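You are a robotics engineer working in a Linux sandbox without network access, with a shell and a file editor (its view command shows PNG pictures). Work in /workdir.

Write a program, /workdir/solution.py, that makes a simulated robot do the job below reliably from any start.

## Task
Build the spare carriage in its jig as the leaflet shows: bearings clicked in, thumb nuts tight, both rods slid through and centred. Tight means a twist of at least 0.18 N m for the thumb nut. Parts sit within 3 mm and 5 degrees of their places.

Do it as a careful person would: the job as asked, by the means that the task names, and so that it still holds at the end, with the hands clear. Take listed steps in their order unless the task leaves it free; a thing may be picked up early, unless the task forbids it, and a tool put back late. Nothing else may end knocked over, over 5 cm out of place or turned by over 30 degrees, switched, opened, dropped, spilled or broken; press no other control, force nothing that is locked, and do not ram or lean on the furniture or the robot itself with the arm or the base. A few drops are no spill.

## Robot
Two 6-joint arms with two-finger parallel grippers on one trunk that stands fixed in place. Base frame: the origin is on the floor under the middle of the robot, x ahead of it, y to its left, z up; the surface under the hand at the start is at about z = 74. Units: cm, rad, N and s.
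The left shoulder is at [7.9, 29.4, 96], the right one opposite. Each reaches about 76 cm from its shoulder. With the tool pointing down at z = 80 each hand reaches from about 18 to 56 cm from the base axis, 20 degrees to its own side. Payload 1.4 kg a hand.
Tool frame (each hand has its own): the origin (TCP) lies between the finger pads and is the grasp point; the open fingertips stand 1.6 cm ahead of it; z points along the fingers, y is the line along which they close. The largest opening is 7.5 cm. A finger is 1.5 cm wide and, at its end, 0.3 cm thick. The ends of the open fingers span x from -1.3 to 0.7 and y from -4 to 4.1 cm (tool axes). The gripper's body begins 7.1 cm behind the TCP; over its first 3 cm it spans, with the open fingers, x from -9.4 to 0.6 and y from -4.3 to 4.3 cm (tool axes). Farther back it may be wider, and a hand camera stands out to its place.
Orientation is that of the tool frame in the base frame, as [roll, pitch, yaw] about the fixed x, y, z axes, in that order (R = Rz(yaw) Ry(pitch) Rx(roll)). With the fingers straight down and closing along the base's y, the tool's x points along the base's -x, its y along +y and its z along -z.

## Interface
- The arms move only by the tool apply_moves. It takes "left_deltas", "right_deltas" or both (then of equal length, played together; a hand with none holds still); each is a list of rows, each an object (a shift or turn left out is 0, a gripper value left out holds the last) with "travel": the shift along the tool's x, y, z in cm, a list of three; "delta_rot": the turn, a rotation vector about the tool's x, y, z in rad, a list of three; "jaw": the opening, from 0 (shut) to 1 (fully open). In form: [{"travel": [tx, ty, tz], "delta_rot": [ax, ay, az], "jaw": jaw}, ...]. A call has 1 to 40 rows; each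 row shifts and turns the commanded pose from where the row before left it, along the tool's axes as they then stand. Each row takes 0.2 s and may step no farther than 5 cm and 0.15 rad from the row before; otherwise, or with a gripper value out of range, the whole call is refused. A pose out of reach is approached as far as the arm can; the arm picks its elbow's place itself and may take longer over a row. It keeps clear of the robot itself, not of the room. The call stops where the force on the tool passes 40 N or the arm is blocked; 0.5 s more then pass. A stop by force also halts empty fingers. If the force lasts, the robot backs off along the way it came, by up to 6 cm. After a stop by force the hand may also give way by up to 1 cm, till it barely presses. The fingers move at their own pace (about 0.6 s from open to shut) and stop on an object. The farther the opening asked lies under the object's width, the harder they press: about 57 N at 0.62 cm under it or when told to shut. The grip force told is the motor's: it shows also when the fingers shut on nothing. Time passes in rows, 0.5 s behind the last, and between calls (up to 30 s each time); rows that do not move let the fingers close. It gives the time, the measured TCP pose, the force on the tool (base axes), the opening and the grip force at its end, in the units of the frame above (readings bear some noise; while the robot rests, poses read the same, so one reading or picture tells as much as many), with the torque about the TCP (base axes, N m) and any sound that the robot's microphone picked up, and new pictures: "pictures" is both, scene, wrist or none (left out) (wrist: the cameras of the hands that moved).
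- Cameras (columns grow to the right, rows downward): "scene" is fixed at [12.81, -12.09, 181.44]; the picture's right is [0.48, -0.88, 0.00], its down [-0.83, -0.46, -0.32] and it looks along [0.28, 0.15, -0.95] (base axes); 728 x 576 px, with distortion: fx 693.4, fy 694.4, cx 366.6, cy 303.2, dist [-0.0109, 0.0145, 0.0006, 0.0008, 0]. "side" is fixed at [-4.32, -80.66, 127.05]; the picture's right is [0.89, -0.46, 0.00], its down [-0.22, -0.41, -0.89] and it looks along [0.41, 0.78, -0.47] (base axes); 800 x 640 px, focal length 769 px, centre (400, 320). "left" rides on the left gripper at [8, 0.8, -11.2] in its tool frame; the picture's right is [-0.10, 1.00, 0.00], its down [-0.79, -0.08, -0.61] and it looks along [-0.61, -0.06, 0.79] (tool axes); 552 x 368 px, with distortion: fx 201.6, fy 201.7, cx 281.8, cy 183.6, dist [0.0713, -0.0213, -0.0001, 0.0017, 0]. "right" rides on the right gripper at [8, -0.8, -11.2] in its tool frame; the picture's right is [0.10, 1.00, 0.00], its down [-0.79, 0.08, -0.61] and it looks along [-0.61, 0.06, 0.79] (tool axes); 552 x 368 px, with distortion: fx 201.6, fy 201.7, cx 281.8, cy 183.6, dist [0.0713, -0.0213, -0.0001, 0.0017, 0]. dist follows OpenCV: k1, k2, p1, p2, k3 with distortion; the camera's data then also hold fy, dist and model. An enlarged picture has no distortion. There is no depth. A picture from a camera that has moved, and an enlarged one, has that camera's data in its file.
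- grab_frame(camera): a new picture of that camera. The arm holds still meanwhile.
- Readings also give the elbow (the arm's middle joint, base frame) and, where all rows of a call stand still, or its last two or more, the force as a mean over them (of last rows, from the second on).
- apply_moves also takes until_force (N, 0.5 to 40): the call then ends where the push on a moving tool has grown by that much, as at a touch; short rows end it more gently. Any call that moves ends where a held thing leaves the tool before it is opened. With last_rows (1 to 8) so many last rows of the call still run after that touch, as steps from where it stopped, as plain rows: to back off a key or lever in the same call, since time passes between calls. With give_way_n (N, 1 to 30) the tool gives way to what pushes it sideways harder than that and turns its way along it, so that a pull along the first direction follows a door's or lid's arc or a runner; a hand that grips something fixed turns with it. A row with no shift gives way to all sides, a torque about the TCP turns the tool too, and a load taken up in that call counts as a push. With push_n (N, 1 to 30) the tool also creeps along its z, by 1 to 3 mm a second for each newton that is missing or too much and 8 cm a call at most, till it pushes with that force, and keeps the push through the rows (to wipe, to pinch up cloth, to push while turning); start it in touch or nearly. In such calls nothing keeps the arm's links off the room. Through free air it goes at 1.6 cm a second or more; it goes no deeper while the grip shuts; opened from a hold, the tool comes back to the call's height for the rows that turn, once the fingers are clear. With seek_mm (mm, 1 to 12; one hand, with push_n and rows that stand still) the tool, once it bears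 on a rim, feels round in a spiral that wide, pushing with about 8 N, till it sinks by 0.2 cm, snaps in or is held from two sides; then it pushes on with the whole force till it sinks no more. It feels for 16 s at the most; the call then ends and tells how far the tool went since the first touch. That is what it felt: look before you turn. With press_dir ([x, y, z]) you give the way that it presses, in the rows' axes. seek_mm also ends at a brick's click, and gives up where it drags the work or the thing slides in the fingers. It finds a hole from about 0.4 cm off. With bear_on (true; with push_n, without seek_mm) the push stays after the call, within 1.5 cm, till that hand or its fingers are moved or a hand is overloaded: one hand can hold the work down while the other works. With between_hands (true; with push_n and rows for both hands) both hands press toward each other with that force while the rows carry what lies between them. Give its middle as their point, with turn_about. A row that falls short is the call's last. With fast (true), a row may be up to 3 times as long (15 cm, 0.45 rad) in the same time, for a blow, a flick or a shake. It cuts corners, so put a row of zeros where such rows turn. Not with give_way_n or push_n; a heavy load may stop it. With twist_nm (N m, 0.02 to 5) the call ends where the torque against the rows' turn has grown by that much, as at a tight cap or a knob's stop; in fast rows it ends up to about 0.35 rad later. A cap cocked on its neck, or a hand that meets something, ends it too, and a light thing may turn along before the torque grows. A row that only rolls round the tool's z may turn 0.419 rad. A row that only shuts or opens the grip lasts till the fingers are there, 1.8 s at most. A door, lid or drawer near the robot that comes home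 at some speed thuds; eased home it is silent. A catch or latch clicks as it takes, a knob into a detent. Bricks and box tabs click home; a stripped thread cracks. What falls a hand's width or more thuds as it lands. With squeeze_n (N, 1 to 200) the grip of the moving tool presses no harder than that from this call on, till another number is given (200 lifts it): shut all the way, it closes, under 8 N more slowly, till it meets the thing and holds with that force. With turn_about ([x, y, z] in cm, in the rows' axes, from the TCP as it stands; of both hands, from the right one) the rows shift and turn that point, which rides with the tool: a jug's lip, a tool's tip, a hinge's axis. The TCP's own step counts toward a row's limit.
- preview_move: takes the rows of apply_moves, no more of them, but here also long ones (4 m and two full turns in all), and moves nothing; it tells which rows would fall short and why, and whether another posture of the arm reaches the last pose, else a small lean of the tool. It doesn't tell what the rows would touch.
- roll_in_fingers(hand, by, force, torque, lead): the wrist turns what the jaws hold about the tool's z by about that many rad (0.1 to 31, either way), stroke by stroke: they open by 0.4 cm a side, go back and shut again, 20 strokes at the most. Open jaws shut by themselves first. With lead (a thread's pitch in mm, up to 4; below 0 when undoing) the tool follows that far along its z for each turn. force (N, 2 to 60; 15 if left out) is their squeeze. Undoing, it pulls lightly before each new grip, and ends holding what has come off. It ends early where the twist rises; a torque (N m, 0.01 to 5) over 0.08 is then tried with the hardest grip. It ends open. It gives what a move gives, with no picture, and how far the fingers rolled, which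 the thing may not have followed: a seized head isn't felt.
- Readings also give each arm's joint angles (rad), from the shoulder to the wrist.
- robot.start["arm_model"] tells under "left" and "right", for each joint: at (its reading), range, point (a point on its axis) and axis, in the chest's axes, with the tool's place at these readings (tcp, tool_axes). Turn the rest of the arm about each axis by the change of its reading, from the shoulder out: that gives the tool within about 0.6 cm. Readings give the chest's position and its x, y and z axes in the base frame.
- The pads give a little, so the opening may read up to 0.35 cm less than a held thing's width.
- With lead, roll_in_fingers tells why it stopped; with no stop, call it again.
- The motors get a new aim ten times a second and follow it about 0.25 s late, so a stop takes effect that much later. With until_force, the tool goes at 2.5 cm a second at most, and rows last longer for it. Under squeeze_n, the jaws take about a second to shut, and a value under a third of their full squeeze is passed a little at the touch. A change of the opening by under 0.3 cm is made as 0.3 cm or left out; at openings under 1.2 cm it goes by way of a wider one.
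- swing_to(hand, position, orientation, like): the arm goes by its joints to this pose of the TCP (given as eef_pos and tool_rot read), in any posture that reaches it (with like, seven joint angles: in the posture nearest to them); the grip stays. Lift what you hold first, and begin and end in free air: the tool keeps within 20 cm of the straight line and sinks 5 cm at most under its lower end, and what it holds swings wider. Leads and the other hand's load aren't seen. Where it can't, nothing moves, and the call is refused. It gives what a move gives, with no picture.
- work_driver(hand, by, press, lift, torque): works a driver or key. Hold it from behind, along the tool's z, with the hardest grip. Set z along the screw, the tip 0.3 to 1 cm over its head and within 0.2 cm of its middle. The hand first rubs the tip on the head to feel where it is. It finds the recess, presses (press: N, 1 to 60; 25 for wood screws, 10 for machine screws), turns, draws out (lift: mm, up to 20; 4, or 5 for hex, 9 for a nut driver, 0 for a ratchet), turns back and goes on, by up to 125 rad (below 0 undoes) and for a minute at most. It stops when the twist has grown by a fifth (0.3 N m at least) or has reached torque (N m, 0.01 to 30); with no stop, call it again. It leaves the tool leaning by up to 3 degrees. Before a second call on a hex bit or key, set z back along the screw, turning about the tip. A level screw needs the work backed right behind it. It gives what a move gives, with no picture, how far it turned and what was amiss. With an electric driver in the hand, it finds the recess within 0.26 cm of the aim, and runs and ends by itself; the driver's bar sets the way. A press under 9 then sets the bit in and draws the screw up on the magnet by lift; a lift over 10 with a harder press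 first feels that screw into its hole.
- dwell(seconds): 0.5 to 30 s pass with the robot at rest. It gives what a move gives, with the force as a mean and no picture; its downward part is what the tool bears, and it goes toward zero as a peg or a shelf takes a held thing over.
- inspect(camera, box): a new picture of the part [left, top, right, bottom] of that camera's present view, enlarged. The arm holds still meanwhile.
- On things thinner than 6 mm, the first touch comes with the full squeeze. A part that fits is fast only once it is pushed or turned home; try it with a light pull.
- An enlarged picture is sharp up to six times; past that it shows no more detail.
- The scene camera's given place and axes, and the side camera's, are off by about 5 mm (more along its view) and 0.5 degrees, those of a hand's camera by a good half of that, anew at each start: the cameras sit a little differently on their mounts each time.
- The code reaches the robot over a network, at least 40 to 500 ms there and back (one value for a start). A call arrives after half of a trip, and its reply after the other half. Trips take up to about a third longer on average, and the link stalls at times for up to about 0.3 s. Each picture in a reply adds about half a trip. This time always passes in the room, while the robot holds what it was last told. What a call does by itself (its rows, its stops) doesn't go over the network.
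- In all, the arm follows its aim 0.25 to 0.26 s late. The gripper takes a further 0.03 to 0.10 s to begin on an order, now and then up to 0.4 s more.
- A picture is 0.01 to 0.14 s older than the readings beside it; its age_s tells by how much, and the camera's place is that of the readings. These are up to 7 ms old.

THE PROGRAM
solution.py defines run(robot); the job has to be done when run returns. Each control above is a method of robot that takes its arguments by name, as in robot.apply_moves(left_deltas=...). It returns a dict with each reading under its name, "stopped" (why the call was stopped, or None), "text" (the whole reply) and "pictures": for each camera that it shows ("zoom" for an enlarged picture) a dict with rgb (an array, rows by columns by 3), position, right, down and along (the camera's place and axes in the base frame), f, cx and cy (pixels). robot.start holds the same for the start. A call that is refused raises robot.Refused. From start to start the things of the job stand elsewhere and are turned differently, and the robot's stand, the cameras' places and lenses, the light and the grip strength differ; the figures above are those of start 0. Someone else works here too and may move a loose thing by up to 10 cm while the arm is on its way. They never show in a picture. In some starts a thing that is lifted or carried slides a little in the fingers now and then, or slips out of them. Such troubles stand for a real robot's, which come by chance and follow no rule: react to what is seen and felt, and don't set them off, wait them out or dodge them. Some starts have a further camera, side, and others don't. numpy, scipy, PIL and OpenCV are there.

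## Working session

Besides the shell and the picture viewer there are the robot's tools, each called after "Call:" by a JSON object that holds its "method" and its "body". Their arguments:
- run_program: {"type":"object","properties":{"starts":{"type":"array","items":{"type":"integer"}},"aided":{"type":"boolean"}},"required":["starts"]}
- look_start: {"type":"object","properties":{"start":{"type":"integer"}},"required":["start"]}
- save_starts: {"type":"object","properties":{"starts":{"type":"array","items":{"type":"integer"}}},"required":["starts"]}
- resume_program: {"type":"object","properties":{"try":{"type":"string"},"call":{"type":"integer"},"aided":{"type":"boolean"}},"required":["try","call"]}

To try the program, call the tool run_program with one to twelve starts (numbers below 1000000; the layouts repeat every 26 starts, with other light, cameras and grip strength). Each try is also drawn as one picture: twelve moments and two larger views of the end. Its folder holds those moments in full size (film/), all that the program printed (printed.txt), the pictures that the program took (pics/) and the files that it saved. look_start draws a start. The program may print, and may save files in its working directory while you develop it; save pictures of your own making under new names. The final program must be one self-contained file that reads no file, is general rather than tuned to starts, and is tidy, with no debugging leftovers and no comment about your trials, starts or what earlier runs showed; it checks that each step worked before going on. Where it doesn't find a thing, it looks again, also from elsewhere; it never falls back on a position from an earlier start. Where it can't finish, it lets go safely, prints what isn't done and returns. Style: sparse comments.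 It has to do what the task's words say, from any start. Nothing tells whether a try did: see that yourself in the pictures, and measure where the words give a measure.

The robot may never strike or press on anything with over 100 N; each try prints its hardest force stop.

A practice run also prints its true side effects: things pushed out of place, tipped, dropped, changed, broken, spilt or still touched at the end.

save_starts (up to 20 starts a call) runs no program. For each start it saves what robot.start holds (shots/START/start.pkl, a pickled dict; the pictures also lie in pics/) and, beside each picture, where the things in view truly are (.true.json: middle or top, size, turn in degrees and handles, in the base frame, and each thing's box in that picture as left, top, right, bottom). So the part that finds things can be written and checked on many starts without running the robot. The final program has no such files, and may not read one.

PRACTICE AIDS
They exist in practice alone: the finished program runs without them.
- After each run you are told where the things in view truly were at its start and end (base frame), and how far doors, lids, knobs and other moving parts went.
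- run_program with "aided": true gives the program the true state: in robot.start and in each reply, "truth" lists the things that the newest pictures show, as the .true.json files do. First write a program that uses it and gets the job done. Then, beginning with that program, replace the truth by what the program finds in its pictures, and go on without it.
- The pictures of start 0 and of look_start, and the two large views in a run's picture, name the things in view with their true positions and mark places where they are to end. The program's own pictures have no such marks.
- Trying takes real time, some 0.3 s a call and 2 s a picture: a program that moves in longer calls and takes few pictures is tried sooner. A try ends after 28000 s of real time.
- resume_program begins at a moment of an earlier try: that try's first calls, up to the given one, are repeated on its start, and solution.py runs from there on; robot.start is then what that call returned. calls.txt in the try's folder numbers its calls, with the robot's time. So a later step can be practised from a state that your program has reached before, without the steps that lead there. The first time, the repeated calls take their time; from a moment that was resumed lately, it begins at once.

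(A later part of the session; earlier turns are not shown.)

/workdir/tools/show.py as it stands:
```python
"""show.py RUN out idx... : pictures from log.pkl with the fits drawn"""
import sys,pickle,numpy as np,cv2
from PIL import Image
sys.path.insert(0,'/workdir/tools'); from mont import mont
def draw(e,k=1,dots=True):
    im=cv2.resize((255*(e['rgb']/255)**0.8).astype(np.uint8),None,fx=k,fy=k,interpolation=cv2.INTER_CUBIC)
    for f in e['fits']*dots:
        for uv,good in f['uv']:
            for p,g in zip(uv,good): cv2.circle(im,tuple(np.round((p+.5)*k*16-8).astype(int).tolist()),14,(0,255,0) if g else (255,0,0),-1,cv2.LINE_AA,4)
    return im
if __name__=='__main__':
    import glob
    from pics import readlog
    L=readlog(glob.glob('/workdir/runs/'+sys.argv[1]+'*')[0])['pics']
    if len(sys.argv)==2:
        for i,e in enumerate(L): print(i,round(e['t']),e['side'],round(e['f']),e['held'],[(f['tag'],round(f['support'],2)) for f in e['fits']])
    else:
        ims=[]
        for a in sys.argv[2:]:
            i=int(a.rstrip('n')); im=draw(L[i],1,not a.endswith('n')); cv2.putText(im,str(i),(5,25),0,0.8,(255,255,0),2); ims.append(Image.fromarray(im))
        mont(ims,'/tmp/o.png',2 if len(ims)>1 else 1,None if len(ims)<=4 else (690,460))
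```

```bash
cd /workdir && cat src/e_find.py; cat tools/lg.sh; cat exp/full1.py
```

```text
# ---------------------------------------------------------------- finding things

CELL = 0.25
AREA = (14, -66, 96, 62)


def grid(z, cell=CELL, area=AREA):
    x, y = np.meshgrid(np.arange(area[0], area[2], cell), np.arange(area[1], area[3], cell), indexing="ij")
    return np.stack([x, y, np.full_like(x, z)], -1)


def look_up(pic, image, points):
    """The image's values at these points, and which of them the picture shows."""
    uv = pic.project(points)
    seen = pic.inside(uv, 1) & (pic.pose.inv()(points)[..., 2] > 3)
    return sample(image, uv), seen & (sample(shade(pic, [pic.hand], 0.3), uv) < 0.5)


def shade(pic, scene, margin=0.0):
    """The part of the picture that these solids (with poses in the camera's axes) cover."""
    mask = np.zeros((pic.h, pic.w), np.uint8)
    for solids, pose in scene:
        for s in solids:
            local = pose(s.corners)
            if local[:, 2].max() > 2:
                hull = cv2.convexHull(np.round(pic.pixel(local)).astype(np.int32))
                cv2.fillConvexPoly(mask, hull, 1)
                width = round(2 * margin * pic.f / max(local[:, 2].mean(), 6))
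                if width > 1:
                    cv2.polylines(mask, [hull], True, 1, width)
    return mask.astype(np.float32)


def chroma(rgb):
    light = np.log(rgb + 8)
    return np.stack([light[..., 0] - light[..., 1], light[..., 2] - light[..., 1]], -1)


def table_tint(pic, guess):
    hues = chroma(pic.smooth(0.8)[::4, ::4]).reshape(-1, 2)
    for reach in (0.16, 0.08):
        near = np.linalg.norm(hues - guess, axis=1) < reach
        if near.mean() > 0.15:
            guess = np.median(hues[near], 0)
    return guess


def off_table(pic):
    """Each pixel's hue, as a difference from the table's."""
    return chroma(pic.smooth(max(0.8, pic.f / 700))) - table_tint(pic, pic.tint).astype(np.float32)


def glare(pic):
    """Wood or gold so bright that the picture's red is at its limit."""
    rgb = pic.smooth(0.8)
    return ramp(rgb[..., 0], 232, 246) * ramp(rgb[..., 2], 215, 195)


def colours(pic):
    """How far each pixel looks like the green table, like wood or gold, and like paper."""
    red, blue = np.moveaxis(off_table(pic), -1, 0)
    green = ramp(np.hypot(red, 0.7 * blue), 0.16, 0.09)
    warm = ramp(red, 0.18, 0.28) * ramp(blue - red, -0.2, -0.35)
    paper = ramp(red, 0.07, 0.13) * ramp(blue - red, -0.3, -0.2) * ramp(pic.smooth(0.8)[..., 1], 80, 120)
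    bright = glare(pic)
    return np.stack([green * (1 - bright), np.maximum(warm, bright), paper * (1 - bright)], -1).astype(np.float32)


def mosaic(pics, z):
    """The colours on one level as seen from above, each place from its best view."""
    points, total, weights = grid(z), 0.0, 1e-30
    for pic in pics:
        view, seen = look_up(pic, colours(pic), points)
        ray = points - pic.pose.p
        weight = seen * (pic.f * np.abs(ray[..., 2]) / np.linalg.norm(ray, axis=-1) ** 3) ** 6
        total, weights = total + view * weight[..., None], weights + weight
    return (total / weights[..., None]).astype(np.float32), points


def within(x, y, hx, hy):
    return (np.abs(x) < hx) & (np.abs(y) < hy)


def match(contrast, points, inside, around, yaws, size):
    """Where and how turned a shape stands out best from its surroundings."""
    u, v = np.meshgrid(*[np.arange(-size, size + 0.01, CELL)] * 2, indexing="ij")
    found = []
    for yaw in yaws:
        x, y = (u * math.cos(a) + v * math.sin(a) for a in (yaw, yaw + math.pi / 2))
        a, b = inside(x, y), around(x, y) & ~inside(x, y)
        score = cv2.filter2D(contrast, -1, (a / a.sum() - b / b.sum()).astype(np.float32), borderType=cv2.BORDER_CONSTANT)
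        i = np.unravel_index(score.argmax(), score.shape)
        found.append((score[i] / 2, Pose(rot(yaw * UP), points[i])))
    return max(found, key=lambda f: f[0])


def covered(points, things, margin):
    """Which points lie over or under these things."""
    mask = np.zeros(points.shape[:-1], bool)
    for thing in things:
        local, corners = thing.pose.inv()(points), thing.kind.points
        mask |= np.all(np.abs(local - (corners.max(0) + corners.min(0)) / 2)[..., :2] < np.ptp(corners, axis=0)[:2] / 2 + margin, -1)
    return mask


def find_slab(pics, z, hx, hy, taken):
    """Searches for a wooden or golden oblong away from the things already found."""
    view, points = mosaic(pics, z)
    contrast = np.where(covered(points, taken, 0.3), -0.3, view[..., 1] - view[..., 0]).astype(np.float32)
    return match(contrast, points, lambda x, y: within(x, y, hx, hy), lambda x, y: within(x, y, hx + 1.5, hy + 1.5),
                 np.arange(-90, 90, 3) * RAD, math.ceil(math.hypot(hx, hy)) + 2)


def find_rod(pics, table, taken):
    """Searches for a long thin stripe on the table."""
    view, points = mosaic(pics, TABLE + 0.4)
    thin = cv2.morphologyEx(1 - view[..., 0], cv2.MORPH_TOPHAT, cv2.getStructuringElement(cv2.MORPH_ELLIPSE, (9, 9)))
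    thin[covered(points, taken, 0.3) | (inset(table, points) < 0.5)] = 0
    merit, pose = match(2 * thin, points, lambda x, y: within(x, y, 0.4, 10), lambda x, y: within(x, y, 1.4, 11),
                        np.arange(-90, 90, 1.5) * RAD, 12)
    return merit, pose @ Pose(ALONG)


def find_leaflet(pics):
    view, points = mosaic(pics, TABLE)
    return match(view[..., 2] - view[..., 0], points, lambda x, y: within(x - 0.6, y, 0.6, 21),
                 lambda x, y: within(x + 0.4, y, 1.6, 23), np.arange(-45, 45, 1.5) * RAD, 24)


def find_table(pics):
    """The outline of the table's top, as far as it was seen."""
    view, points = mosaic(pics, TABLE)
    green = cv2.morphologyEx((view[..., 0] > 0.5).astype(np.uint8), cv2.MORPH_OPEN, np.ones((5, 5)))
    labels, n = ndimage.label(green)
    large = np.flatnonzero(np.bincount(labels.ravel(), minlength=n + 1)[1:] > 1500) + 1
    hull = cv2.convexHull(points[np.isin(labels, large)][:, :2].astype(np.float32))
    return prism(cv2.approxPolyDP(hull, 0.4, True)[:, 0], TABLE - 1, TABLE, ANY)


def inset(table, points):
    """How far these points lie inside the table's outline."""
    return np.min(table.offsets[:-2] - points @ table.normals[:-2].T, -1)


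def find_jig(pic):
    """Searches a picture for four dark clips on a yellow plate; gives the best fit."""
    cell = 0.4
    points = grid(DECK + 0.3, cell)
    warm, seen = look_up(pic, colours(pic)[..., 1], points)
    u, v = np.meshgrid(*[np.arange(-24, 25) * cell] * 2, indexing="ij")
    found = []
    for yaw in np.arange(-90, 90, 10) * RAD:
        for scale in (0.88, 1.0, 1.13):
            x, y = (np.abs(u * math.cos(a) + v * math.sin(a)) / scale for a in (yaw, yaw + math.pi / 2))
            clips = within(x - 4.2, y - 3.6, 1.0, 1.4)
            plate = within(x, y, 7, 7.5) & ~within(x - 4.2, y - 3.6, 1.5, 2.0)
            score = cv2.filter2D(warm * seen, -1, (plate / plate.sum() - clips / clips.sum()).astype(np.float32))
            i = np.unravel_index(score.argmax(), score.shape)
            found.append((score[i], yaw, scale, vec(*points[i][:2], DECK)))
    fits = []
    for _, yaw, scale, place in sorted(found, key=lambda f: -f[0])[:6]:
        pose = pic.pose.inv() @ Pose(rot(yaw * UP), place)
        pose = slide(pic, JIG, Pose(pose.R, pose.p / scale), [pic.hand], 12, turns=np.arange(-2, 3) * 0.04)
        fits.append(Fit([pic], JIG, pose, stiffness(3, 0.08), [pic.hand], reaches=(10, 7, 4, 2.5)))
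    return max(fits, key=lambda fit: fit.support * min(fit.count, 150))


def rod_end(pics, pose, others, end, span):
    """How far along the axis one end of a rod is seen from where it should be, and how clearly."""
    shifts, steps = np.arange(-span, span + 0.01, 0.04), vec(-1, 0, 1)
    score = -6 * np.abs(shifts) / span
    for pic in pics:
        def strength(outline, points):
            uv = pic.pixel(pose(points))
            return (ramp(outline.response(uv, steps, 1.0).max(1), 3, 14) - 0.4) * pic.inside(uv, 3)

        sides = Outline(pic, [cylinder(0.4, end * (10 - span), end * (10 + span), STEEL, n=16)], pose, others)
        sides.keep(np.abs(end * sides.points[:, 2] - 10) < span - 0.01)
        if len(sides.points):
            score += (end * (sides.points[:, 2] - shifts[:, None]) < 10) @ strength(sides, sides.points)
        rim = Outline(pic, ROD.solids, pose, others, 2.0, margin=-100)
        rim.keep(end * rim.points[:, 2] > 9.85)
        if len(rim.points):
            score += [np.sum(strength(rim, rim.points + s * UP) - strength(rim, rim.points * (0.4, 0.4, 1) + s * UP))
                      for s in shifts]
    shift = shifts[score.argmax()]
    return shift, score.max() - score[np.abs(shifts - shift) > 0.35].max()


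def rod_tip(pic, pose):
    """The shift across the view that takes a held rod's far end to where it is seen, or None."""
    eye, tip, axis = pose.inv().p, pose(9.9 * UP), pose.R[:, 2]
    facing = math.atan2(eye[1], eye[0]) + np.linspace(-1.35, 1.35, 19)
    rim = pose(np.c_[0.4 * np.cos(facing), 0.4 * np.sin(facing), np.full(19, 9.9)])
    shifts, way = np.arange(-1.1, 0.9, 0.02), unit(axis - unit(tip) * (unit(tip) @ axis))
    uv = pic.pixel(rim[:, None] + shifts[:, None] * way)
    side = pic.f / tip[2] * 0.04 * unit(np.diff(pic.pixel(rim[[0, -1]]), axis=0)[0])
    clear = np.all([np.isinf(cast(pic, [pic.hand], (uv + d).reshape(-1, 2))[0]) for d in (side, -side)], 0).reshape(19, -1)
    clear, colours = clear[:, 4:] & clear[:, :-4], sample(pic.smooth(1.0), uv)
    change = np.minimum(np.linalg.norm(colours[:, 4:] - colours[:, :-4], axis=2), 80)
    strength = np.sum(change * clear, 0) / np.maximum(clear.sum(0), 1)
    peaks = np.flatnonzero((strength == ndimage.maximum_filter1d(strength, 9)) & (strength > max(15, 0.4 * strength.max())))
    note('  tip', [(round(shifts[2 + i], 2), int(strength[i]), int(clear[:, i].sum())) for i in peaks[:3]])  #DBG
    if len(peaks) and strength[peaks[0]] > 40 and clear[:, peaks[0]].sum() > 1:
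        return shifts[2 + peaks[0]] * way
    return None


def nut_bore(pic, pose):
    """How clearly a nut's bore, in a plain face, is seen where this pose puts it: from 0 to 1."""
    facing, light = -unit(pose.p) @ pose.R[:, 2], np.log(pic.smooth(0.8) + 8)
    bore, around = (sample(light, pic.pixel(pose(ring(r, top if facing > 0 else -bottom, 24))))
                    for r, top, bottom in ((0.18, 0.65, 0.58), (0.53, 0.65, 0.65)))
    face = np.median(around, 0)
    contrast = np.percentile(np.linalg.norm(bore - face, axis=1), 40)
    return contrast / (contrast + np.percentile(np.linalg.norm(around - face, axis=1), 85) + 0.1) if abs(facing) > 0.25 else 0.6


def attitudes(kind):
    """The directions in which a loose part's axis may point."""
    rings = [(0, 1), (28, 6), (58, 10)] + ([(90, 12), (180, 1)] if kind is NUT else [(90, 24)])
    return [math.cos(tilt * RAD) * UP + math.sin(tilt * RAD) * level(2 * math.pi * k / n)
            for tilt, n in rings for k in range(n // 2 if n == 24 else n)]


def floor_at(things, point):
    """The height of what a part at this place rests on."""
    tops = [TABLE]
    for t in things:
        if t.kind in (BOARD, HOLDER, CARRIAGE, COVER, COVER_REST, ROD_REST):
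            slab, local = t.kind.solids[0].corners, t.pose.inv()(point)
            top = t.pose.p[2] + slab[:, 2].max()
            if within(local[0], local[1], *slab[:, :2].max(0)) and (t.kind is not COVER or point[2] > top - 1):
                tops.append(top + 0.3 * (t.kind is CARRIAGE and within(abs(local[0]) - 4.2, abs(local[1]) - 3.6, 0.9, 1.3)))
    return max(tops)


class PartFinder:
    """Finds small parts in one picture by their hue, and fits their outlines."""

    def __init__(self, pic, things, table, doubt=0.5):
        self.pic, self.things, self.table = pic, things, table
        seen = lambda kinds: [(t.kind.solids, pic.pose.inv() @ t.pose) for t in things if t.kind in kinds]
        self.hue = off_table(pic)
        wood = shade(pic, seen([BOARD, HOLDER, COVER, COVER_REST, ROD_REST]), doubt) > 0
        warm = wood & (colours(pic)[..., 1] > 0.8)
        tint = np.median(self.hue[warm], 0) if warm.sum() > 400 else vec(0.34, -0.23)
        distance = np.linalg.norm(self.hue, axis=2)
        distance[wood] = np.minimum(distance, np.linalg.norm(self.hue - tint, axis=2) - 0.04)[wood]
        distance[wood & (glare(pic) > 0.5) & (self.hue[..., 1] > tint[1] - 0.15)] = 0
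        mounted = [(t.kind.solids, pic.pose.inv() @ t.pose) for t in things if t.mounted]
        dark = [([s for s in solids if s.material[-1] != WOOD and s.material[-1] != GOLD], pose)
                for solids, pose in seen([CARRIAGE, HOLDER, ROD, LEAFLET])]
        self.hidden = np.maximum(shade(pic, dark + mounted, doubt), shade(pic, [pic.hand], 0.25))
        light = pic.smooth(0.8)[..., 1]
        black = ramp(light / np.median(light), 0.33, 0.22)
        self.odd = (np.maximum(ramp(distance, 0.06, 0.15), black) * (1 - self.hidden)).astype(np.float32)
        self.others = [pic.hand] + seen([BOARD, HOLDER, COVER])

    def shows(self, point):
        uv = self.pic.project(footprint(point, 1.0, 0.5))
        return self.pic.inside(uv).all() and sample(self.hidden, uv).mean() < 0.15

    def seeds(self):
        points = grid(TABLE + 1)
        odd, seen = look_up(self.pic, self.odd, points)
        odd = cv2.GaussianBlur(odd * seen * (inset(self.table, points) > -0.5), (0, 0), 0.45 / CELL)
        peaks = (odd > 0.3) & (odd == cv2.dilate(odd, np.ones((9, 9))))
        found = []
        for point in points[peaks][np.argsort(-odd[peaks])]:
            if inset(self.table, point) > 0.3 and all(norm(point - p) > 1.3 for p in found):
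                found.append(point)
        return found

    def kinds(self, uv, scale):
        """The kinds of part that have the hue seen here."""
        around = uv + 0.5 * scale * np.stack(np.meshgrid(*[np.linspace(-1, 1, 7)] * 2), -1)
        odd = sample(self.odd, around) > 0.5
        if odd.sum() < 6:
            return []
        red, blue = np.median(sample(self.hue, around)[odd], 0)
        if blue - red > 0.45:
            return [IDLER]
        return [NUT] if blue < -0.15 else [NUT, BEARING, SPACER]

    def outlines(self, kind, uv, scale):
        """Poses at which this kind's silhouette covers the odd pixels, the best first."""
        pic, k, m = self.pic, scale / 12, 48
        around = uv + k * np.stack(np.meshgrid(*[np.arange(-m, m + 1)] * 2), -1)
        known = (1 - sample(self.hidden, around)) * pic.inside(around)
        odd = (sample(self.odd, around) * known + 0.3 * (1 - known)).astype(np.float32)
        floor, found = floor_at(self.things, pic.on_level(uv, TABLE + 1.3)), []
        for axis in attitudes(kind):
            z = floor + kind.extent(axis)
            pose, mask = Pose(about(axis), pic.on_level(uv, z)), np.zeros((69, 69), np.uint8)
            for s in kind.solids:
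                px = (pic.project(pose(s.corners)) - uv) / k + 34
                cv2.fillConvexPoly(mask, cv2.convexHull(np.round(px * 8).astype(np.int32)), 1, shift=3)
            rim = cv2.dilate(mask, np.ones((9, 9))) - mask
            score = cv2.matchTemplate(odd, (mask / mask.sum() - rim / rim.sum()).astype(np.float32), cv2.TM_CCORR)
            v, u = np.unravel_index(score.argmax(), score.shape)
            usual = abs(axis[2]) < 0.1 if kind is BEARING else axis[2] > 0.99
            found.append((score[v, u] + 0.04 * usual, Pose(pose.R, pic.on_level(uv + k * vec(u - 14, v - 14), z))))
        return sorted(found, key=lambda f: -f[0])

    def face(self, kind, pose):
        """Brightness round the bore at the end that faces the camera, against the surroundings."""
        pic, light = self.pic, self.pic.smooth(0.8)[..., 1]
        facing = -unit(pose.p) @ pose.R[:, 2]
        uv = pic.pixel(pose(ring(0.8 if kind is NUT else 0.5, math.copysign(kind.half, facing), 16)))
        uv = uv[pic.inside(uv) & (sample(self.hidden, uv) < 0.5)]
        near = (shade(pic, [(kind.solids, pose)], 1.5) > 0) & (self.odd < 0.2) & (self.hidden < 0.5)
        if abs(facing) < 0.3 or len(uv) < 6 or not near.any():
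            return None
        return np.median(sample(light, uv)) / np.percentile((np.where(self.hue[..., 0] > 0.2, 0.85, 1) * light)[near], 70)

    def shine(self, kind, pose):
        """How streaky the part's side is, from 0 (matt) to 1 (polished)."""
        side = np.vstack([ring(kind.radius, z * kind.half, 48) for z in (-0.5, 0, 0.5)])
        front = (side * (1, 1, 0)) @ pose.R.T @ -unit(pose.p) > 0.45 * kind.radius
        light = np.log(sample(self.pic.smooth(0.8), self.pic.pixel(pose(side)))[:, 1] + 8)
        streaks = np.abs(light - np.roll(light, 2))[front & np.roll(front, 2)]
        return ramp(streaks.mean(), 0.07, 0.14) if len(streaks) > 8 else 0.5

    def likeness(self, kind, pose, grey):
        """A bearing shines and has dark ends, a spacer is matt and bright, and a nut is grey only where it glares."""
        upward = abs((self.pic.pose.R @ pose.R)[2, 2])
        usual = 0.1 * (upward < 0.25 if kind is BEARING else upward > 0.95)
        if kind is NUT and self.pic.f / pose.p[2] > 25:
            usual += 0.6 * (nut_bore(self.pic, pose) - 0.8)
        if not grey:
            return usual
        if kind is BEARING:
            usual -= 0.18 * (1 - self.shine(kind, pose))
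        elif kind is SPACER:
            usual -= 0.35 * self.shine(kind, pose) + 0.12 * (upward < 0.95)
        face = self.face(kind, pose)
        if face is None:
            return usual + {BEARING: 0.0, SPACER: -0.15, NUT: -0.6}[kind]
        bounds = {BEARING: (1.0, 0.65), SPACER: (0.5 + 0.1 * upward, 0.75 + 0.15 * upward), NUT: (1.0, 1.25)}[kind]
        return usual + 0.6 * ramp(face, *bounds) - 0.55

    def part_at(self, point):
        pic, uv = self.pic, self.pic.project(point)
        scale, found = pic.f / pic.pose.inv()(point)[2], []
        kinds = self.kinds(uv, scale)
        for kind in kinds:
            for rank, (score, pose) in enumerate(self.outlines(kind, uv, scale)):
                if score > 0.4 and (rank < 2 or kinds == [NUT] and scale > 25 and all(t.merit < 2 for t in found)):
                    firm = stiffness(vec(0.5, 0.5, 0.3), 0.15, pic.pose.R.T)
                    fit = Fit([pic], kind.solids, pic.pose.inv() @ pose, firm, self.others, spacing=max(1.5, scale / 12),
                              reaches=(max(3, 0.3 * scale), max(2.5, 0.12 * scale), 2.5))
                    merit = score + fit.support * min(1, fit.count / 40) + self.likeness(kind, fit.pose, len(kinds) > 1)
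                    known = any(t.kind is kind and not t.mounted and norm(t.pose.p - pose.p) < 1.5 for t in self.things)
                    found.append(Thing(kind, pic.pose @ fit.pose, merit + 0.12 * known))
                    found[-1].info = (score, fit.support, fit.count, merit); found[-1].fit = fit  #DBG
        return max(found, key=lambda t: t.merit, default=None)

    def parts(self):
        found = [self.part_at(seed) for seed in self.seeds()]
        return distinct([t for t in found if t and t.merit > 1.15])


def distinct(things, apart=1.4):
    """The best of those that stand at one place."""
    kept = []
    for thing in sorted(things, key=lambda t: -t.merit):
        if all(norm((thing.pose.p - t.pose.p)[:2]) > apart for t in kept):
            kept.append(thing)
    return kept
#!/bin/bash
# lg.sh RUN t0 t1 : the log without clutter
grep -v "travel\|  seen \|part \|text [a-z]* stops so far: [0-9]*$" runs/$1*/log.txt | awk -v a=${2:-0} -v b=${3:-99999} '$1>=a && $1<=b' | cut -c1-${4:-170}
_trace=trace
def trace(arm,n):
    _trace(arm,n)
    if NOW[0]>3000: raise RuntimeError('too long')
_mount=Job.mount
def mount(self,kind,place):
    try: _mount(self,kind,place)
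    except Stuck as e:
        note('STUCK',str(e)); print('STUCK',e,'at %.0f s'%NOW[0]); self.stuck=getattr(self,'stuck',0)+1
        if self.stuck>2: raise
        self.give_up(); self.busy=None
Job.mount=mount
```

```bash
cd /workdir && grep -n "STUCK\|NOT DONE\|SETBACK\|plan \|click \|pop\|large" runs/023_start5211/log.txt | cut -c1-170 | head -90
```

```text
46:    74 c49 plan bearing [71.52 10.58 74.75] [ 0.74  0.67 -0.  ] left margin 1.00 merit 1.70 z [ 0.6  -0.47 -0.64] y [0.62 0.79 0.  ]
51:    89 c51 plan bearing [71.26 10.51 74.75] [0.7  0.72 0.  ] left margin 1.00 merit 1.61 z [ 0.63 -0.43 -0.64] y [0.56 0.83 0.  ]
66:   120 c80 click left 44.00 67.47
74:   134 c89 plan bearing [ 45.92 -12.56  74.89] [ 0.83  0.55 -0.12] right margin 1.00 merit 2.21 z [ 0.14 -0.22 -0.97] y [0.83 0.55 0.  ]
78:   147 c93 plan bearing [ 46.18 -13.18  74.75] [ 0.81  0.59 -0.  ] right margin 1.00 merit 2.20 z [ 0.15 -0.21 -0.97] y [0.81 0.59 0.  ]
93:   179 c120 click right 35.00 63.99
103:   196 c132 plan bearing [56.51 16.55 75.55] [-0.54  0.84  0.  ] left margin 1.00 merit 1.80 z [ 0.22  0.14 -0.97] y [-0.54  0.84  0.  ]
109:   209 c136 plan bearing [56.75 16.29 75.65] [-0.57  0.82  0.08] left margin 1.00 merit 2.10 z [ 0.28  0.19 -0.94] y [-0.57  0.82  0.  ]
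124:   236 c160 click left 30.00 60.34
133:   251 c171 plan bearing [56.64 39.11 74.75] [-0.94  0.35  0.  ] left margin 1.00 merit 2.11 z [ 0.23  0.6  -0.77] y [-0.94  0.35  0.  ]
136:   256 c173 plan bearing [56.74 39.11 74.75] [-0.92  0.39 -0.  ] left margin 1.00 merit 2.09 z [ 0.25  0.59 -0.77] y [-0.92  0.39  0.  ]
151:   289 c199 NOT DONE bearing
152:   289 c199 plan bearing [54.6  -7.31 77.7 ] [-0.01  1.   -0.1 ] right margin 1.00 merit 2.34 z [ 0.34  0.   -0.94] y [-0.01  1.    0.  ]
157:   303 c205 plan bearing [54.59 -7.38 77.47] [ 0.04  0.99 -0.1 ] right margin 1.00 merit 2.01 z [ 0.34 -0.01 -0.94] y [0.04 1.   0.  ]
172:   328 c228 click right 15.00 56.78
184:   349 c244 click right 15.00 56.78
195:   370 c260 NOT DONE bearing
196:   370 c260 plan bearing [54.66 -7.2  77.56] [ 0.05  1.   -0.07] right margin 1.00 merit 2.19 z [ 0.34 -0.02 -0.94] y [0.06 1.   0.  ]
200:   372 c263 plan bearing [54.57 -7.37 77.47] [ 0.08  0.99 -0.1 ] right margin 1.00 merit 1.99 z [ 0.34 -0.03 -0.94] y [0.08 1.   0.  ]
215:   399 c288 click right 15.00 56.78
223:   414 c299 plan idler [53.39  7.8  74.7 ] [ 0. -0.  1.] right margin 1.00 merit 2.48 z [ 0.38  0.32 -0.87] y [-0.64  0.77  0.  ]
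228:   420 c301 plan idler [53.53  7.38 74.7 ] [-0. -0.  1.] right margin 1.00 merit 2.51 z [ 0.38  0.32 -0.87] y [-0.64  0.77  0.  ]
246:   452 c327 plan idler [43.74  0.11 74.7 ] [ 0. -0.  1.] right margin 1.00 merit 2.51 z [ 0.32  0.27 -0.91] y [-0.64  0.77  0.  ]
250:   457 c329 plan idler [43.72  0.67 74.7 ] [-0.  0.  1.] right margin 1.00 merit 2.51 z [ 0.32  0.27 -0.91] y [-0.64  0.77  0.  ]
268:   483 c350 plan idler [61.41 12.32 75.5 ] [-0.  0.  1.] left margin 1.00 merit 2.42 z [ 0.54 -0.2  -0.82] y [0.34 0.94 0.  ]
273:   498 c355 plan idler [61.34 12.18 75.5 ] [-0. -0.  1.] left margin 1.00 merit 2.09 z [ 0.44 -0.37 -0.82] y [0.64 0.77 0.  ]
299:   560 c394 plan idler [74.69 22.54 74.7 ] [ 0. -0.  1.] left margin 1.00 merit 2.20 z [ 0.75 -0.13 -0.64] y [0.17 0.98 0.  ]
302:   567 c396 plan idler [75.18 22.89 74.7 ] [-0.  0.  1.] left margin 1.00 merit 2.14 z [ 0.75 -0.13 -0.64] y [0.17 0.98 0.  ]
321:   598 c421 plan spacer [70.7   5.69 75.  ] [ 0. -0.  1.] left margin 1.00 merit 2.03 z [ 0.72 -0.26 -0.64] y [0.34 0.94 0.  ]
324:   603 c424 plan spacer [71.12  5.07 75.07] [ 0.1  -0.04  0.99] left margin 1.00 merit 1.89 z [ 0.71 -0.3  -0.64] y [0.39 0.92 0.  ]
342:   637 c451 plan spacer [45.88  4.71 75.1 ] [0.12 0.12 0.99] right margin 1.00 merit 2.53 z [ 0.18  0.18 -0.97] y [-0.7   0.71  0.  ]
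347:   653 c456 plan spacer [45.72  4.72 75.  ] [0. 0. 1.] right margin 1.00 merit 2.15 z [ 0.32  0.27 -0.91] y [-0.64  0.77  0.  ]
365:   682 c479 plan cover [42.54 15.69 75.65] [0. 0. 1.] right margin 1.00 merit 2.41 z [-0.03  0.77 -0.64] y [-1.   -0.04  0.  ]
370:   689 c482 plan cover [42.54 15.88 75.65] [0. 0. 1.] right margin 1.00 merit 2.41 z [-0.02  0.77 -0.64] y [-1.   -0.03  0.  ]
395:   729 c520 NOT DONE cover
404:   767 c542 large cover 0.57 [89.75 59.5  74.5 ] [1. 0. 0.]
407:   767 c542 plan cover [42.42 15.9  75.65] [0. 0. 1.] right margin 1.00 merit 2.42 z [-0.03  0.77 -0.64] y [-1.   -0.04  0.  ]
420:   809 c567 large cover 0.57 [89.75 59.5  74.5 ] [1. 0. 0.]
423:   809 c567 plan cover [42.42 15.9  75.65] [0. 0. 1.] right margin 1.00 merit 2.42 z [-0.03  0.77 -0.64] y [-1.   -0.04  0.  ]
436:   852 c592 large cover 0.57 [89.75 59.5  74.5 ] [1. 0. 0.]
439:   852 c592 plan cover [42.42 15.9  75.65] [0. 0. 1.] right margin 1.00 merit 2.42 z [-0.03  0.77 -0.64] y [-1.   -0.04  0.  ]
444:   860 c595 STUCK no cover could be found
447:   872 c599 plan nut [48.62 23.29 74.92] [-0.01 -0.22  0.98] left margin 1.00 merit 2.37 z [-0.02 -0.34 -0.94] y [ 1.   -0.06  0.  ]
450:   881 c602 plan nut [49.3  24.08 74.65] [ 0. -0.  1.] left margin 1.00 merit 2.19 z [-0.   -0.57 -0.82] y [ 1. -0.  0.]
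545:  1259 c831 plan nut [47.98 32.72 75.1 ] [-0.34 -0.17  0.92] left margin None merit 3.82 z [ 0.31  0.15 -0.94] y [-0.44  0.9   0.  ]
548:  1268 c833 plan nut [48.56 33.28 74.65] [-0. -0.  1.] left margin 1.00 merit 1.90 z [ 0.69  0.25 -0.68] y [-0.34  0.94  0.  ]
551:  1272 c835 plan nut [48.43 33.1  74.65] [-0.  0.  1.] left margin 1.00 merit 2.29 z [ 0.69  0.25 -0.68] y [-0.34  0.94  0.  ]
631:  1612 c1022 plan rod [ 45.17 -26.16  76.  ] [-0.16  0.99  0.  ] right margin 1.00 merit 2.45 z [ 0.09 -0.57 -0.82] y [0.99 0.16 0.  ]
634:  1620 c1025 plan rod [ 45.64 -26.74  76.  ] [-0.19  0.98  0.  ] right margin 1.00 merit 2.43 z [ 0.11 -0.56 -0.82] y [0.98 0.19 0.  ]
652:  1664 c1053    text right heard: pop
656:  1668 c1057 click right 40.00 67.10
664:  1689 c1070 click right 40.00 67.10
673:  1708 c1085 click right 35.00 63.99
733:  1766 c1154 NOT DONE rod
734:  1766 c1154 plan rod [ 41.46 -27.83  76.  ] [-0.19  0.98  0.  ] right margin 1.00 merit 2.46 z [ 0.11 -0.56 -0.82] y [0.98 0.19 0.  ]
737:  1772 c1157 plan rod [ 41.65 -27.71  76.  ] [-0.19  0.98  0.  ] right margin 1.00 merit 2.46 z [ 0.11 -0.56 -0.82] y [0.98 0.19 0.  ]
758:  1805 c1186    text right heard: pop
774:  1831 c1210 click right 40.00 67.10
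783:  1855 c1226 click right 40.00 67.10
792:  1872 c1240 click right 35.00 63.99
803:  1895 c1258 click right 35.00 63.99
813:  1914 c1272 STUCK a bearing has come out of its clip
816:  1924 c1276 plan rod [ 62.57 -17.67  77.35] [0.04 1.   0.  ] right margin 1.00 merit 2.85 z [ 0.25  0.56 -0.79] y [-0.96  0.04 -0.28]
819:  1932 c1280 plan rod [ 62.28 -18.03  77.35] [0. 1. 0.] right margin 1.00 merit 2.82 z [ 0.23  0.57 -0.79] y [-0.96  0.   -0.28]
823:  1945 c1290 plan rod [ 62.27 -17.66  77.35] [-0.  1.  0.] right margin 1.00 merit 2.85 z [ 0.22  0.57 -0.79] y [-0.96 -0.   -0.28]
826:  1947 c1293 plan rod [ 62.25 -18.    77.35] [0. 1. 0.] right margin 1.00 merit 2.85 z [ 0.23  0.57 -0.79] y [-0.96  0.   -0.28]
830:  1961 c1304 plan rod [ 62.12 -17.86  77.35] [0.03 1.   0.  ] right margin 1.00 merit 2.85 z [ 0.24  0.57 -0.79] y [-0.96  0.02 -0.28]
833:  1963 c1307 plan rod [ 62.19 -18.15  77.35] [0.01 1.   0.  ] right margin 1.00 merit 2.84 z [ 0.23  0.57 -0.79] y [-0.96  0.01 -0.28]
845:  2008 c1338 large rod 0.49 [ 62.5 -20.   74.4] [ 0.  0. -1.]
846:  2008 c1338 plan rod [ 45.4  -26.29  76.  ] [-0.21  0.98  0.  ] right margin 1.00 merit 2.75 z [ 0.12 -0.56 -0.82] y [0.98 0.21 0.  ]
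849:  2017 c1341 plan rod [ 41.1  -27.21  76.  ] [-0.21  0.98  0.  ] right margin 1.00 merit 2.75 z [ 0.12 -0.56 -0.82] y [0.98 0.21 0.  ]
860:  2051 c1366 large rod 0.51 [ 62.75 -18.25  74.4 ] [ 0.  0. -1.]
861:  2051 c1366 plan rod [ 45.42 -26.66  76.  ] [-0.16  0.99  0.  ] right margin 1.00 merit 2.75 z [ 0.09 -0.57 -0.82] y [0.99 0.16 0.  ]
864:  2060 c1369 plan rod [ 41.08 -27.34  76.  ] [-0.16  0.99  0.  ] right margin 1.00 merit 2.74 z [ 0.09 -0.57 -0.82] y [0.99 0.16 0.  ]
875:  2094 c1394 large rod 0.50 [ 62.75 -18.25  74.4 ] [ 0.  0. -1.]
876:  2094 c1394 STUCK no rod could be found
```

View /workdir/runs/023_start5211/film.png

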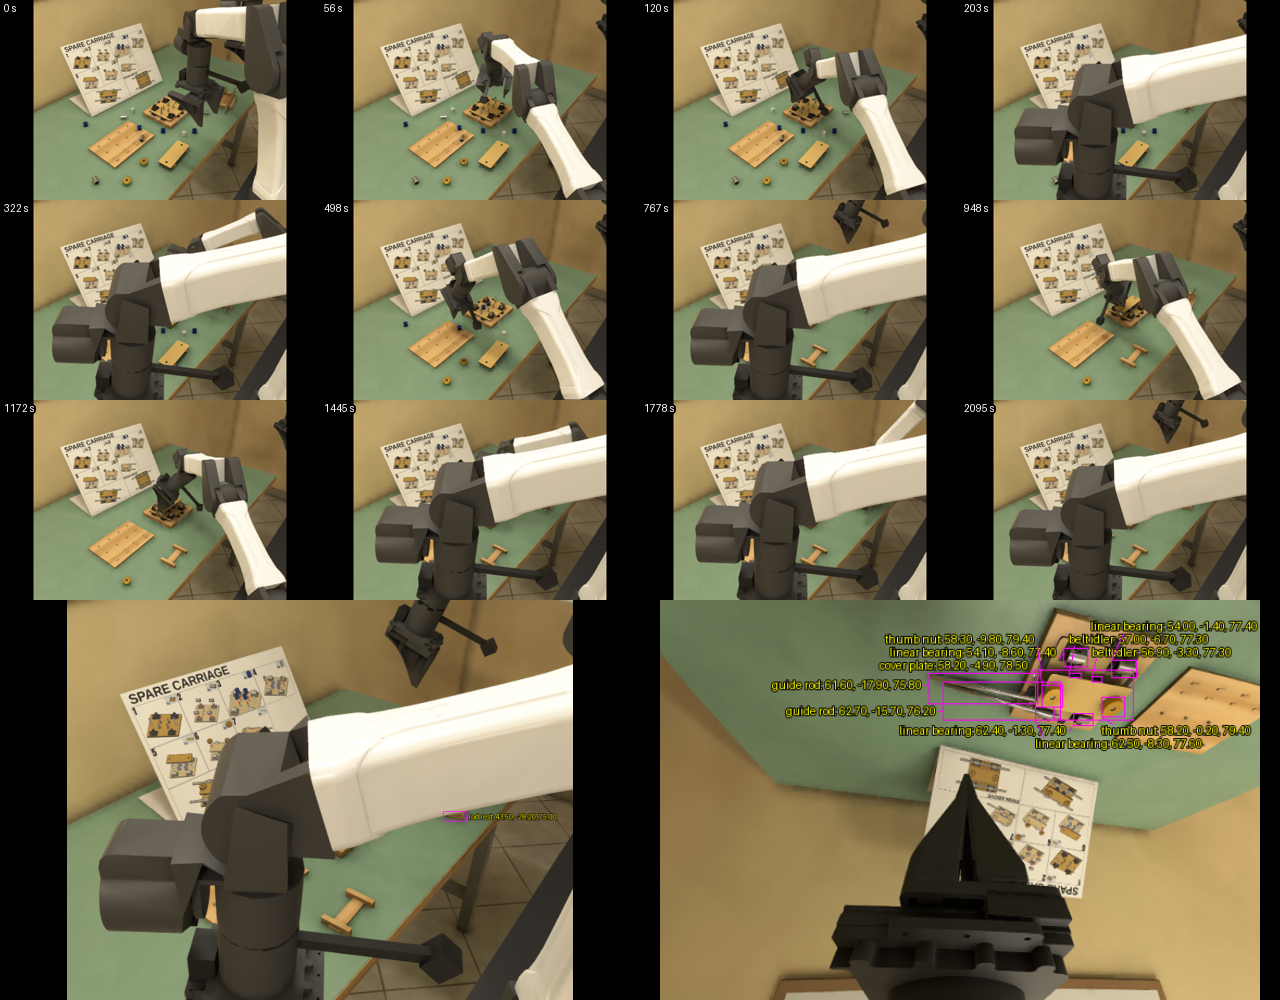

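```bash
cd /workdir && tools/lg.sh 023_start5211 704 730 190; echo ......; tools/lg.sh 023_start5211 1640 1690 200; echo ....;  tools/lg.sh 023_start5211 1785 1810 200
```

```text
   709 c496 sight right doubt 0.06 sup 0.85 804 [ 0.03 -0.1   0.03  0.19 -0.02 -0.54]
   709 c497 held cover 0.89 370 1 [-0.05 -0.01  0.08 -0.18 -0.07 -0.11] w 4.93
   711 c500 held cover 0.87 371 1 [-0.01 -0.    0.02 -0.02 -0.01 -0.02] w 4.93
   711 c500 register 0.72 2037 [-0.07  0.16  0.16] [0.36 0.29 0.12]
   711 c500 line up [ 0.21  0.29 -0.93]
   712 c503 held cover 0.89 373 1 [ 0.01  0.   -0.01  0.01  0.01  0.02] w 4.93
   712 c503 register 0.29 2067 [-0.06 -0.08  0.03] [-0.05 -0.01  0.01]
   712 c503 line up [-0.06  0.09 -1.19]
   718 c508 lined [0.12 0.02 0.02]
   720 c509   feel 0 0.24 0.16 0.03 lead 0.15 [-9.1, -0.7, 2.5]
   722 c510   feel 0 0.80 0.01 0.10 lead 0.38 [14.7, 4.9, -1.3]
   723 c511 down [-0.05  0.08 -0.1 ]
   726 c513 CHECKPOINT let go call 513
   726 c514 seen at cover [0.26 0.18 0.12] 263 [-0.01 -0.    0.01 -0.1  -1.15  0.05]
   728 c516 sight right doubt 0.05 sup 0.55 755 [ 0.11  0.07  0.04  0.19  0.04 -0.32]
   728 c517 seen at cover [0.3  0.2  0.18] 286 [ 0.   -0.11  0.02 -0.97  0.26  0.37]
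   729 c519 sight right doubt 0.05 sup 0.53 671 [ 0.12  0.06  0.07  0.02 -0.07 -0.29]
   729 c520 glimpse 0.47 1184 [ 0.01 -0.17 -0.04]
   729 c520 NOT DONE cover
......
  1642 c1037 sight right doubt 0.06 sup 0.62 725 [ 0.29 -0.18  0.12  0.23 -0.1   0.04]
  1642 c1038 held rod 0.79 117 rear -0.04 67.27 tip moved [ 0.02  0.03 -0.02] w 0.66
  1646 c1043   tip [(np.float64(0.1), 71, 9), (np.float64(0.54), 52, 8)]
  1646 c1043 held rod 0.69 219 rear 0.08 59.08 tip moved [-0.13 -0.01 -0.04] w 0.66
  1646 c1043 register 0.72 156 [0.04 0.04 0.09] [ 0.02 -0.12 -0.36]
  1646 c1043 line up [0.38 0.08 0.24] [-0.05  0.   -0.18]
  1652 c1048 lined 0 [ 0.11 -0.01  0.12]
  1655 c1049   feel 0 0.32 0.04 0.18 lead 0.15 [9.5, -5.0, -2.0]
  1657 c1050   feel 0 0.85 0.01 0.01 lead 0.39 [1.6, -0.6, 1.8]
  1658 c1051 fed -12.33 step 1.30 made 1.62 stir 0.00 [-0.17 -0.    0.22] [0.011, 0.023, -0.031, -0.003, 0.033, 0.019]
  1659 c1052 fed -12.11 step 1.30 made 0.22 stir 0.00 [-0.13  0.    0.28] [0.036, 0.02, -0.015, -0.043, 0.035, 0.036]
  1664 c1053    text right heard: pop
  1664 c1053 fed -10.78 step 1.30 made 1.34 stir 0.01 [ 0.01 -0.    0.26] [0.011, 0.028, -0.035, 0.028, 0.019, -0.015]
  1668 c1056 CHECKPOINT let go call 1056
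  1668 c1057 seen at bearing [0.68 0.65] 71 [-0.05  0.02  0.22  1.83  0.05  0.72]
  1668 c1057 click right 40.00 67.10
  1675 c1059 sight right doubt 0.04 sup 0.38 625 [ 0.16 -0.01 -0.04 -0.01 -0.32  0.02]
  1681 c1063 press 6  [0.09 0.17 0.12] [1.2, 1.1, 8.7] [-0.    0.07  0.04  0.08 -0.   -0.  ]
  1682 c1064 press 14  [0.24 0.2  0.52] [-3.6, -1.1, 17.0] [-0.01  0.12  0.07  0.13 -0.01 -0.  ]
  1683 c1065 press 16  [0.24 0.2  0.66] [-0.3, 2.3, 18.8] [-0.01  0.14  0.07  0.13 -0.01 -0.  ]
  1685 c1066    text right stopped in row 4 (right hand): the arm was blocked (hand on something outside); the commanded pose is now the measured one
  1689 c1070 seen at bearing [0.44 0.44] 97 [-0.07  0.15 -0.14 -0.01  0.08 -1.35]
  1689 c1070 click right 40.00 67.10
....
  1792 c1168 sight right doubt 0.05 sup 0.66 578 [ 0.16 -0.25 -0.13  0.18  0.24 -0.1 ]
  1792 c1169 held rod 0.72 116 rear 0.00 55.92 tip moved [-0.01  0.04  0.  ] w 0.66
  1796 c1174   tip [(np.float64(0.08), 72, 9), (np.float64(0.62), 40, 8)]
  1796 c1174 held rod 0.78 218 rear 0.00 57.30 tip moved [-0.05  0.02 -0.07] w 0.66
  1796 c1174 register 0.76 216 [ 0.02  0.05 -0.05] [ 0.08 -0.06  0.22]
  1796 c1174 line up [ 0.51  0.08 -0.35] [-0.53 -0.87 -0.05]
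  1798 c1178   tip [(np.float64(0.0), 76, 9), (np.float64(0.52), 48, 9)]
  1798 c1178 held rod 0.78 87 rear 0.00 52.40 tip moved [-0.    0.01 -0.01] w 0.66
  1798 c1178 register 0.79 247 [0.02 0.04 0.03] [ 0.13 -0.07 -0.  ]
  1798 c1178 line up [ 0.48  0.07 -0.35] [-0.42 -0.62 -0.13]
  1800 c1182   tip [(np.float64(0.36), 55, 9), (np.float64(0.62), 27, 8), (np.float64(0.78), 50, 8)]
  1800 c1182 held rod 0.44 91 rear -0.20 36.36 tip moved [-0.04 -0.05 -0.42] w 0.66
  1800 c1182 register 0.83 258 [-0.01 -0.   -0.09] [-0.17  0.04  0.02]
  1800 c1182 line up [ 0.42  0.25 -0.46] [-1.58 -0.66 -0.25]
  1805 c1186    text right heard: pop
  1807 c1188 lined 0 [ 0.44 -0.04  0.24]
  1809 c1189   feel 0 -0.25 -0.83 -0.19 lead 0.15 [9.1, -5.5, -0.4]
```

```bash
cd /workdir && python3 tools/show.py 023_start5211 | awk '$2>=705 && $2<=730' | head -20; cat tools/show2.py | head -40; cat /tmp/fed.py
```

```text
139 709 right 268 cover [('sight', 0.85)]
140 709 right 786 cover [('held', 0.89)]
141 711 right 791 cover [('held', 0.87), ('reg', 0.72)]
142 711 right 472 cover [('reg', 0.72)]
143 712 right 791 cover [('held', 0.89), ('reg', 0.29)]
144 712 right 469 cover [('reg', 0.29)]
145 726 right 570 None [('seated', 0.26)]
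146 728 right 258 None [('sight', 0.55)]
147 728 right 548 None [('seated', 0.3)]
148 729 right 260 None [('sight', 0.53)]
149 729 right 422 None [('glimpse', 0.47)]
import sys,pickle,glob,numpy as np,cv2
from PIL import Image
sys.path.insert(0,'/workdir/tools'); from mont import mont; from show import draw; from pics import readlog
ims=[];C={}
for a in sys.argv[1:]:
    r,a=a.split(':')
    if r not in C: C[r]=readlog(glob.glob('/workdir/runs/*'+r+'*')[-1] if '_' in r else sorted(glob.glob('/workdir/runs/*start'+r))[-1])['pics']
    i=int(a.rstrip('n')); im=draw(C[r][i],1,not a.endswith('n')); cv2.putText(im,r+':'+str(i),(5,25),0,0.7,(255,255,0),2); ims.append(Image.fromarray(im))
mont(ims,'/tmp/o.png',2 if len(ims)<=4 else 3,None if len(ims)<=4 else (500,337))
import glob,re,numpy as np
for r in sorted(glob.glob('runs/02[123]_start*')):
    try: L=open(r+'/log.txt').read().split('\n')
    except: continue
    seq=[]
    def flush():
        global seq
        if seq and seq[0][0]<-10:
            k=[i for i,s in enumerate(seq) if s[0]>-7.6]
            if k:
                i=k[0]; pre=seq[i-1]; at=seq[i]
                stirs=[s[2] for s in seq[i:i+6] if s[0]<-5]
                print(r[5:], 'before %.2f'%pre[0],pre[3],'at %.2f'%at[0],at[3],'stir',max(stirs or [0]), 'stuck' if max(stirs or [0])>0 else '')
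        seq=[]
    for l in L:
        m=re.search(r'fed (\S+) step (\S+) made (\S+) stir (\S+) \[([^\]]*)\]',l)
        if m: seq.append((float(m[1]),float(m[3]),float(m[4]),np.array(m[5].split(),float)))
        elif seq: flush()
```

```bash
cd /workdir && python3 tools/show2.py 5211:142 5211:144 5211:145 5211:146
```

```text
(no output)
```

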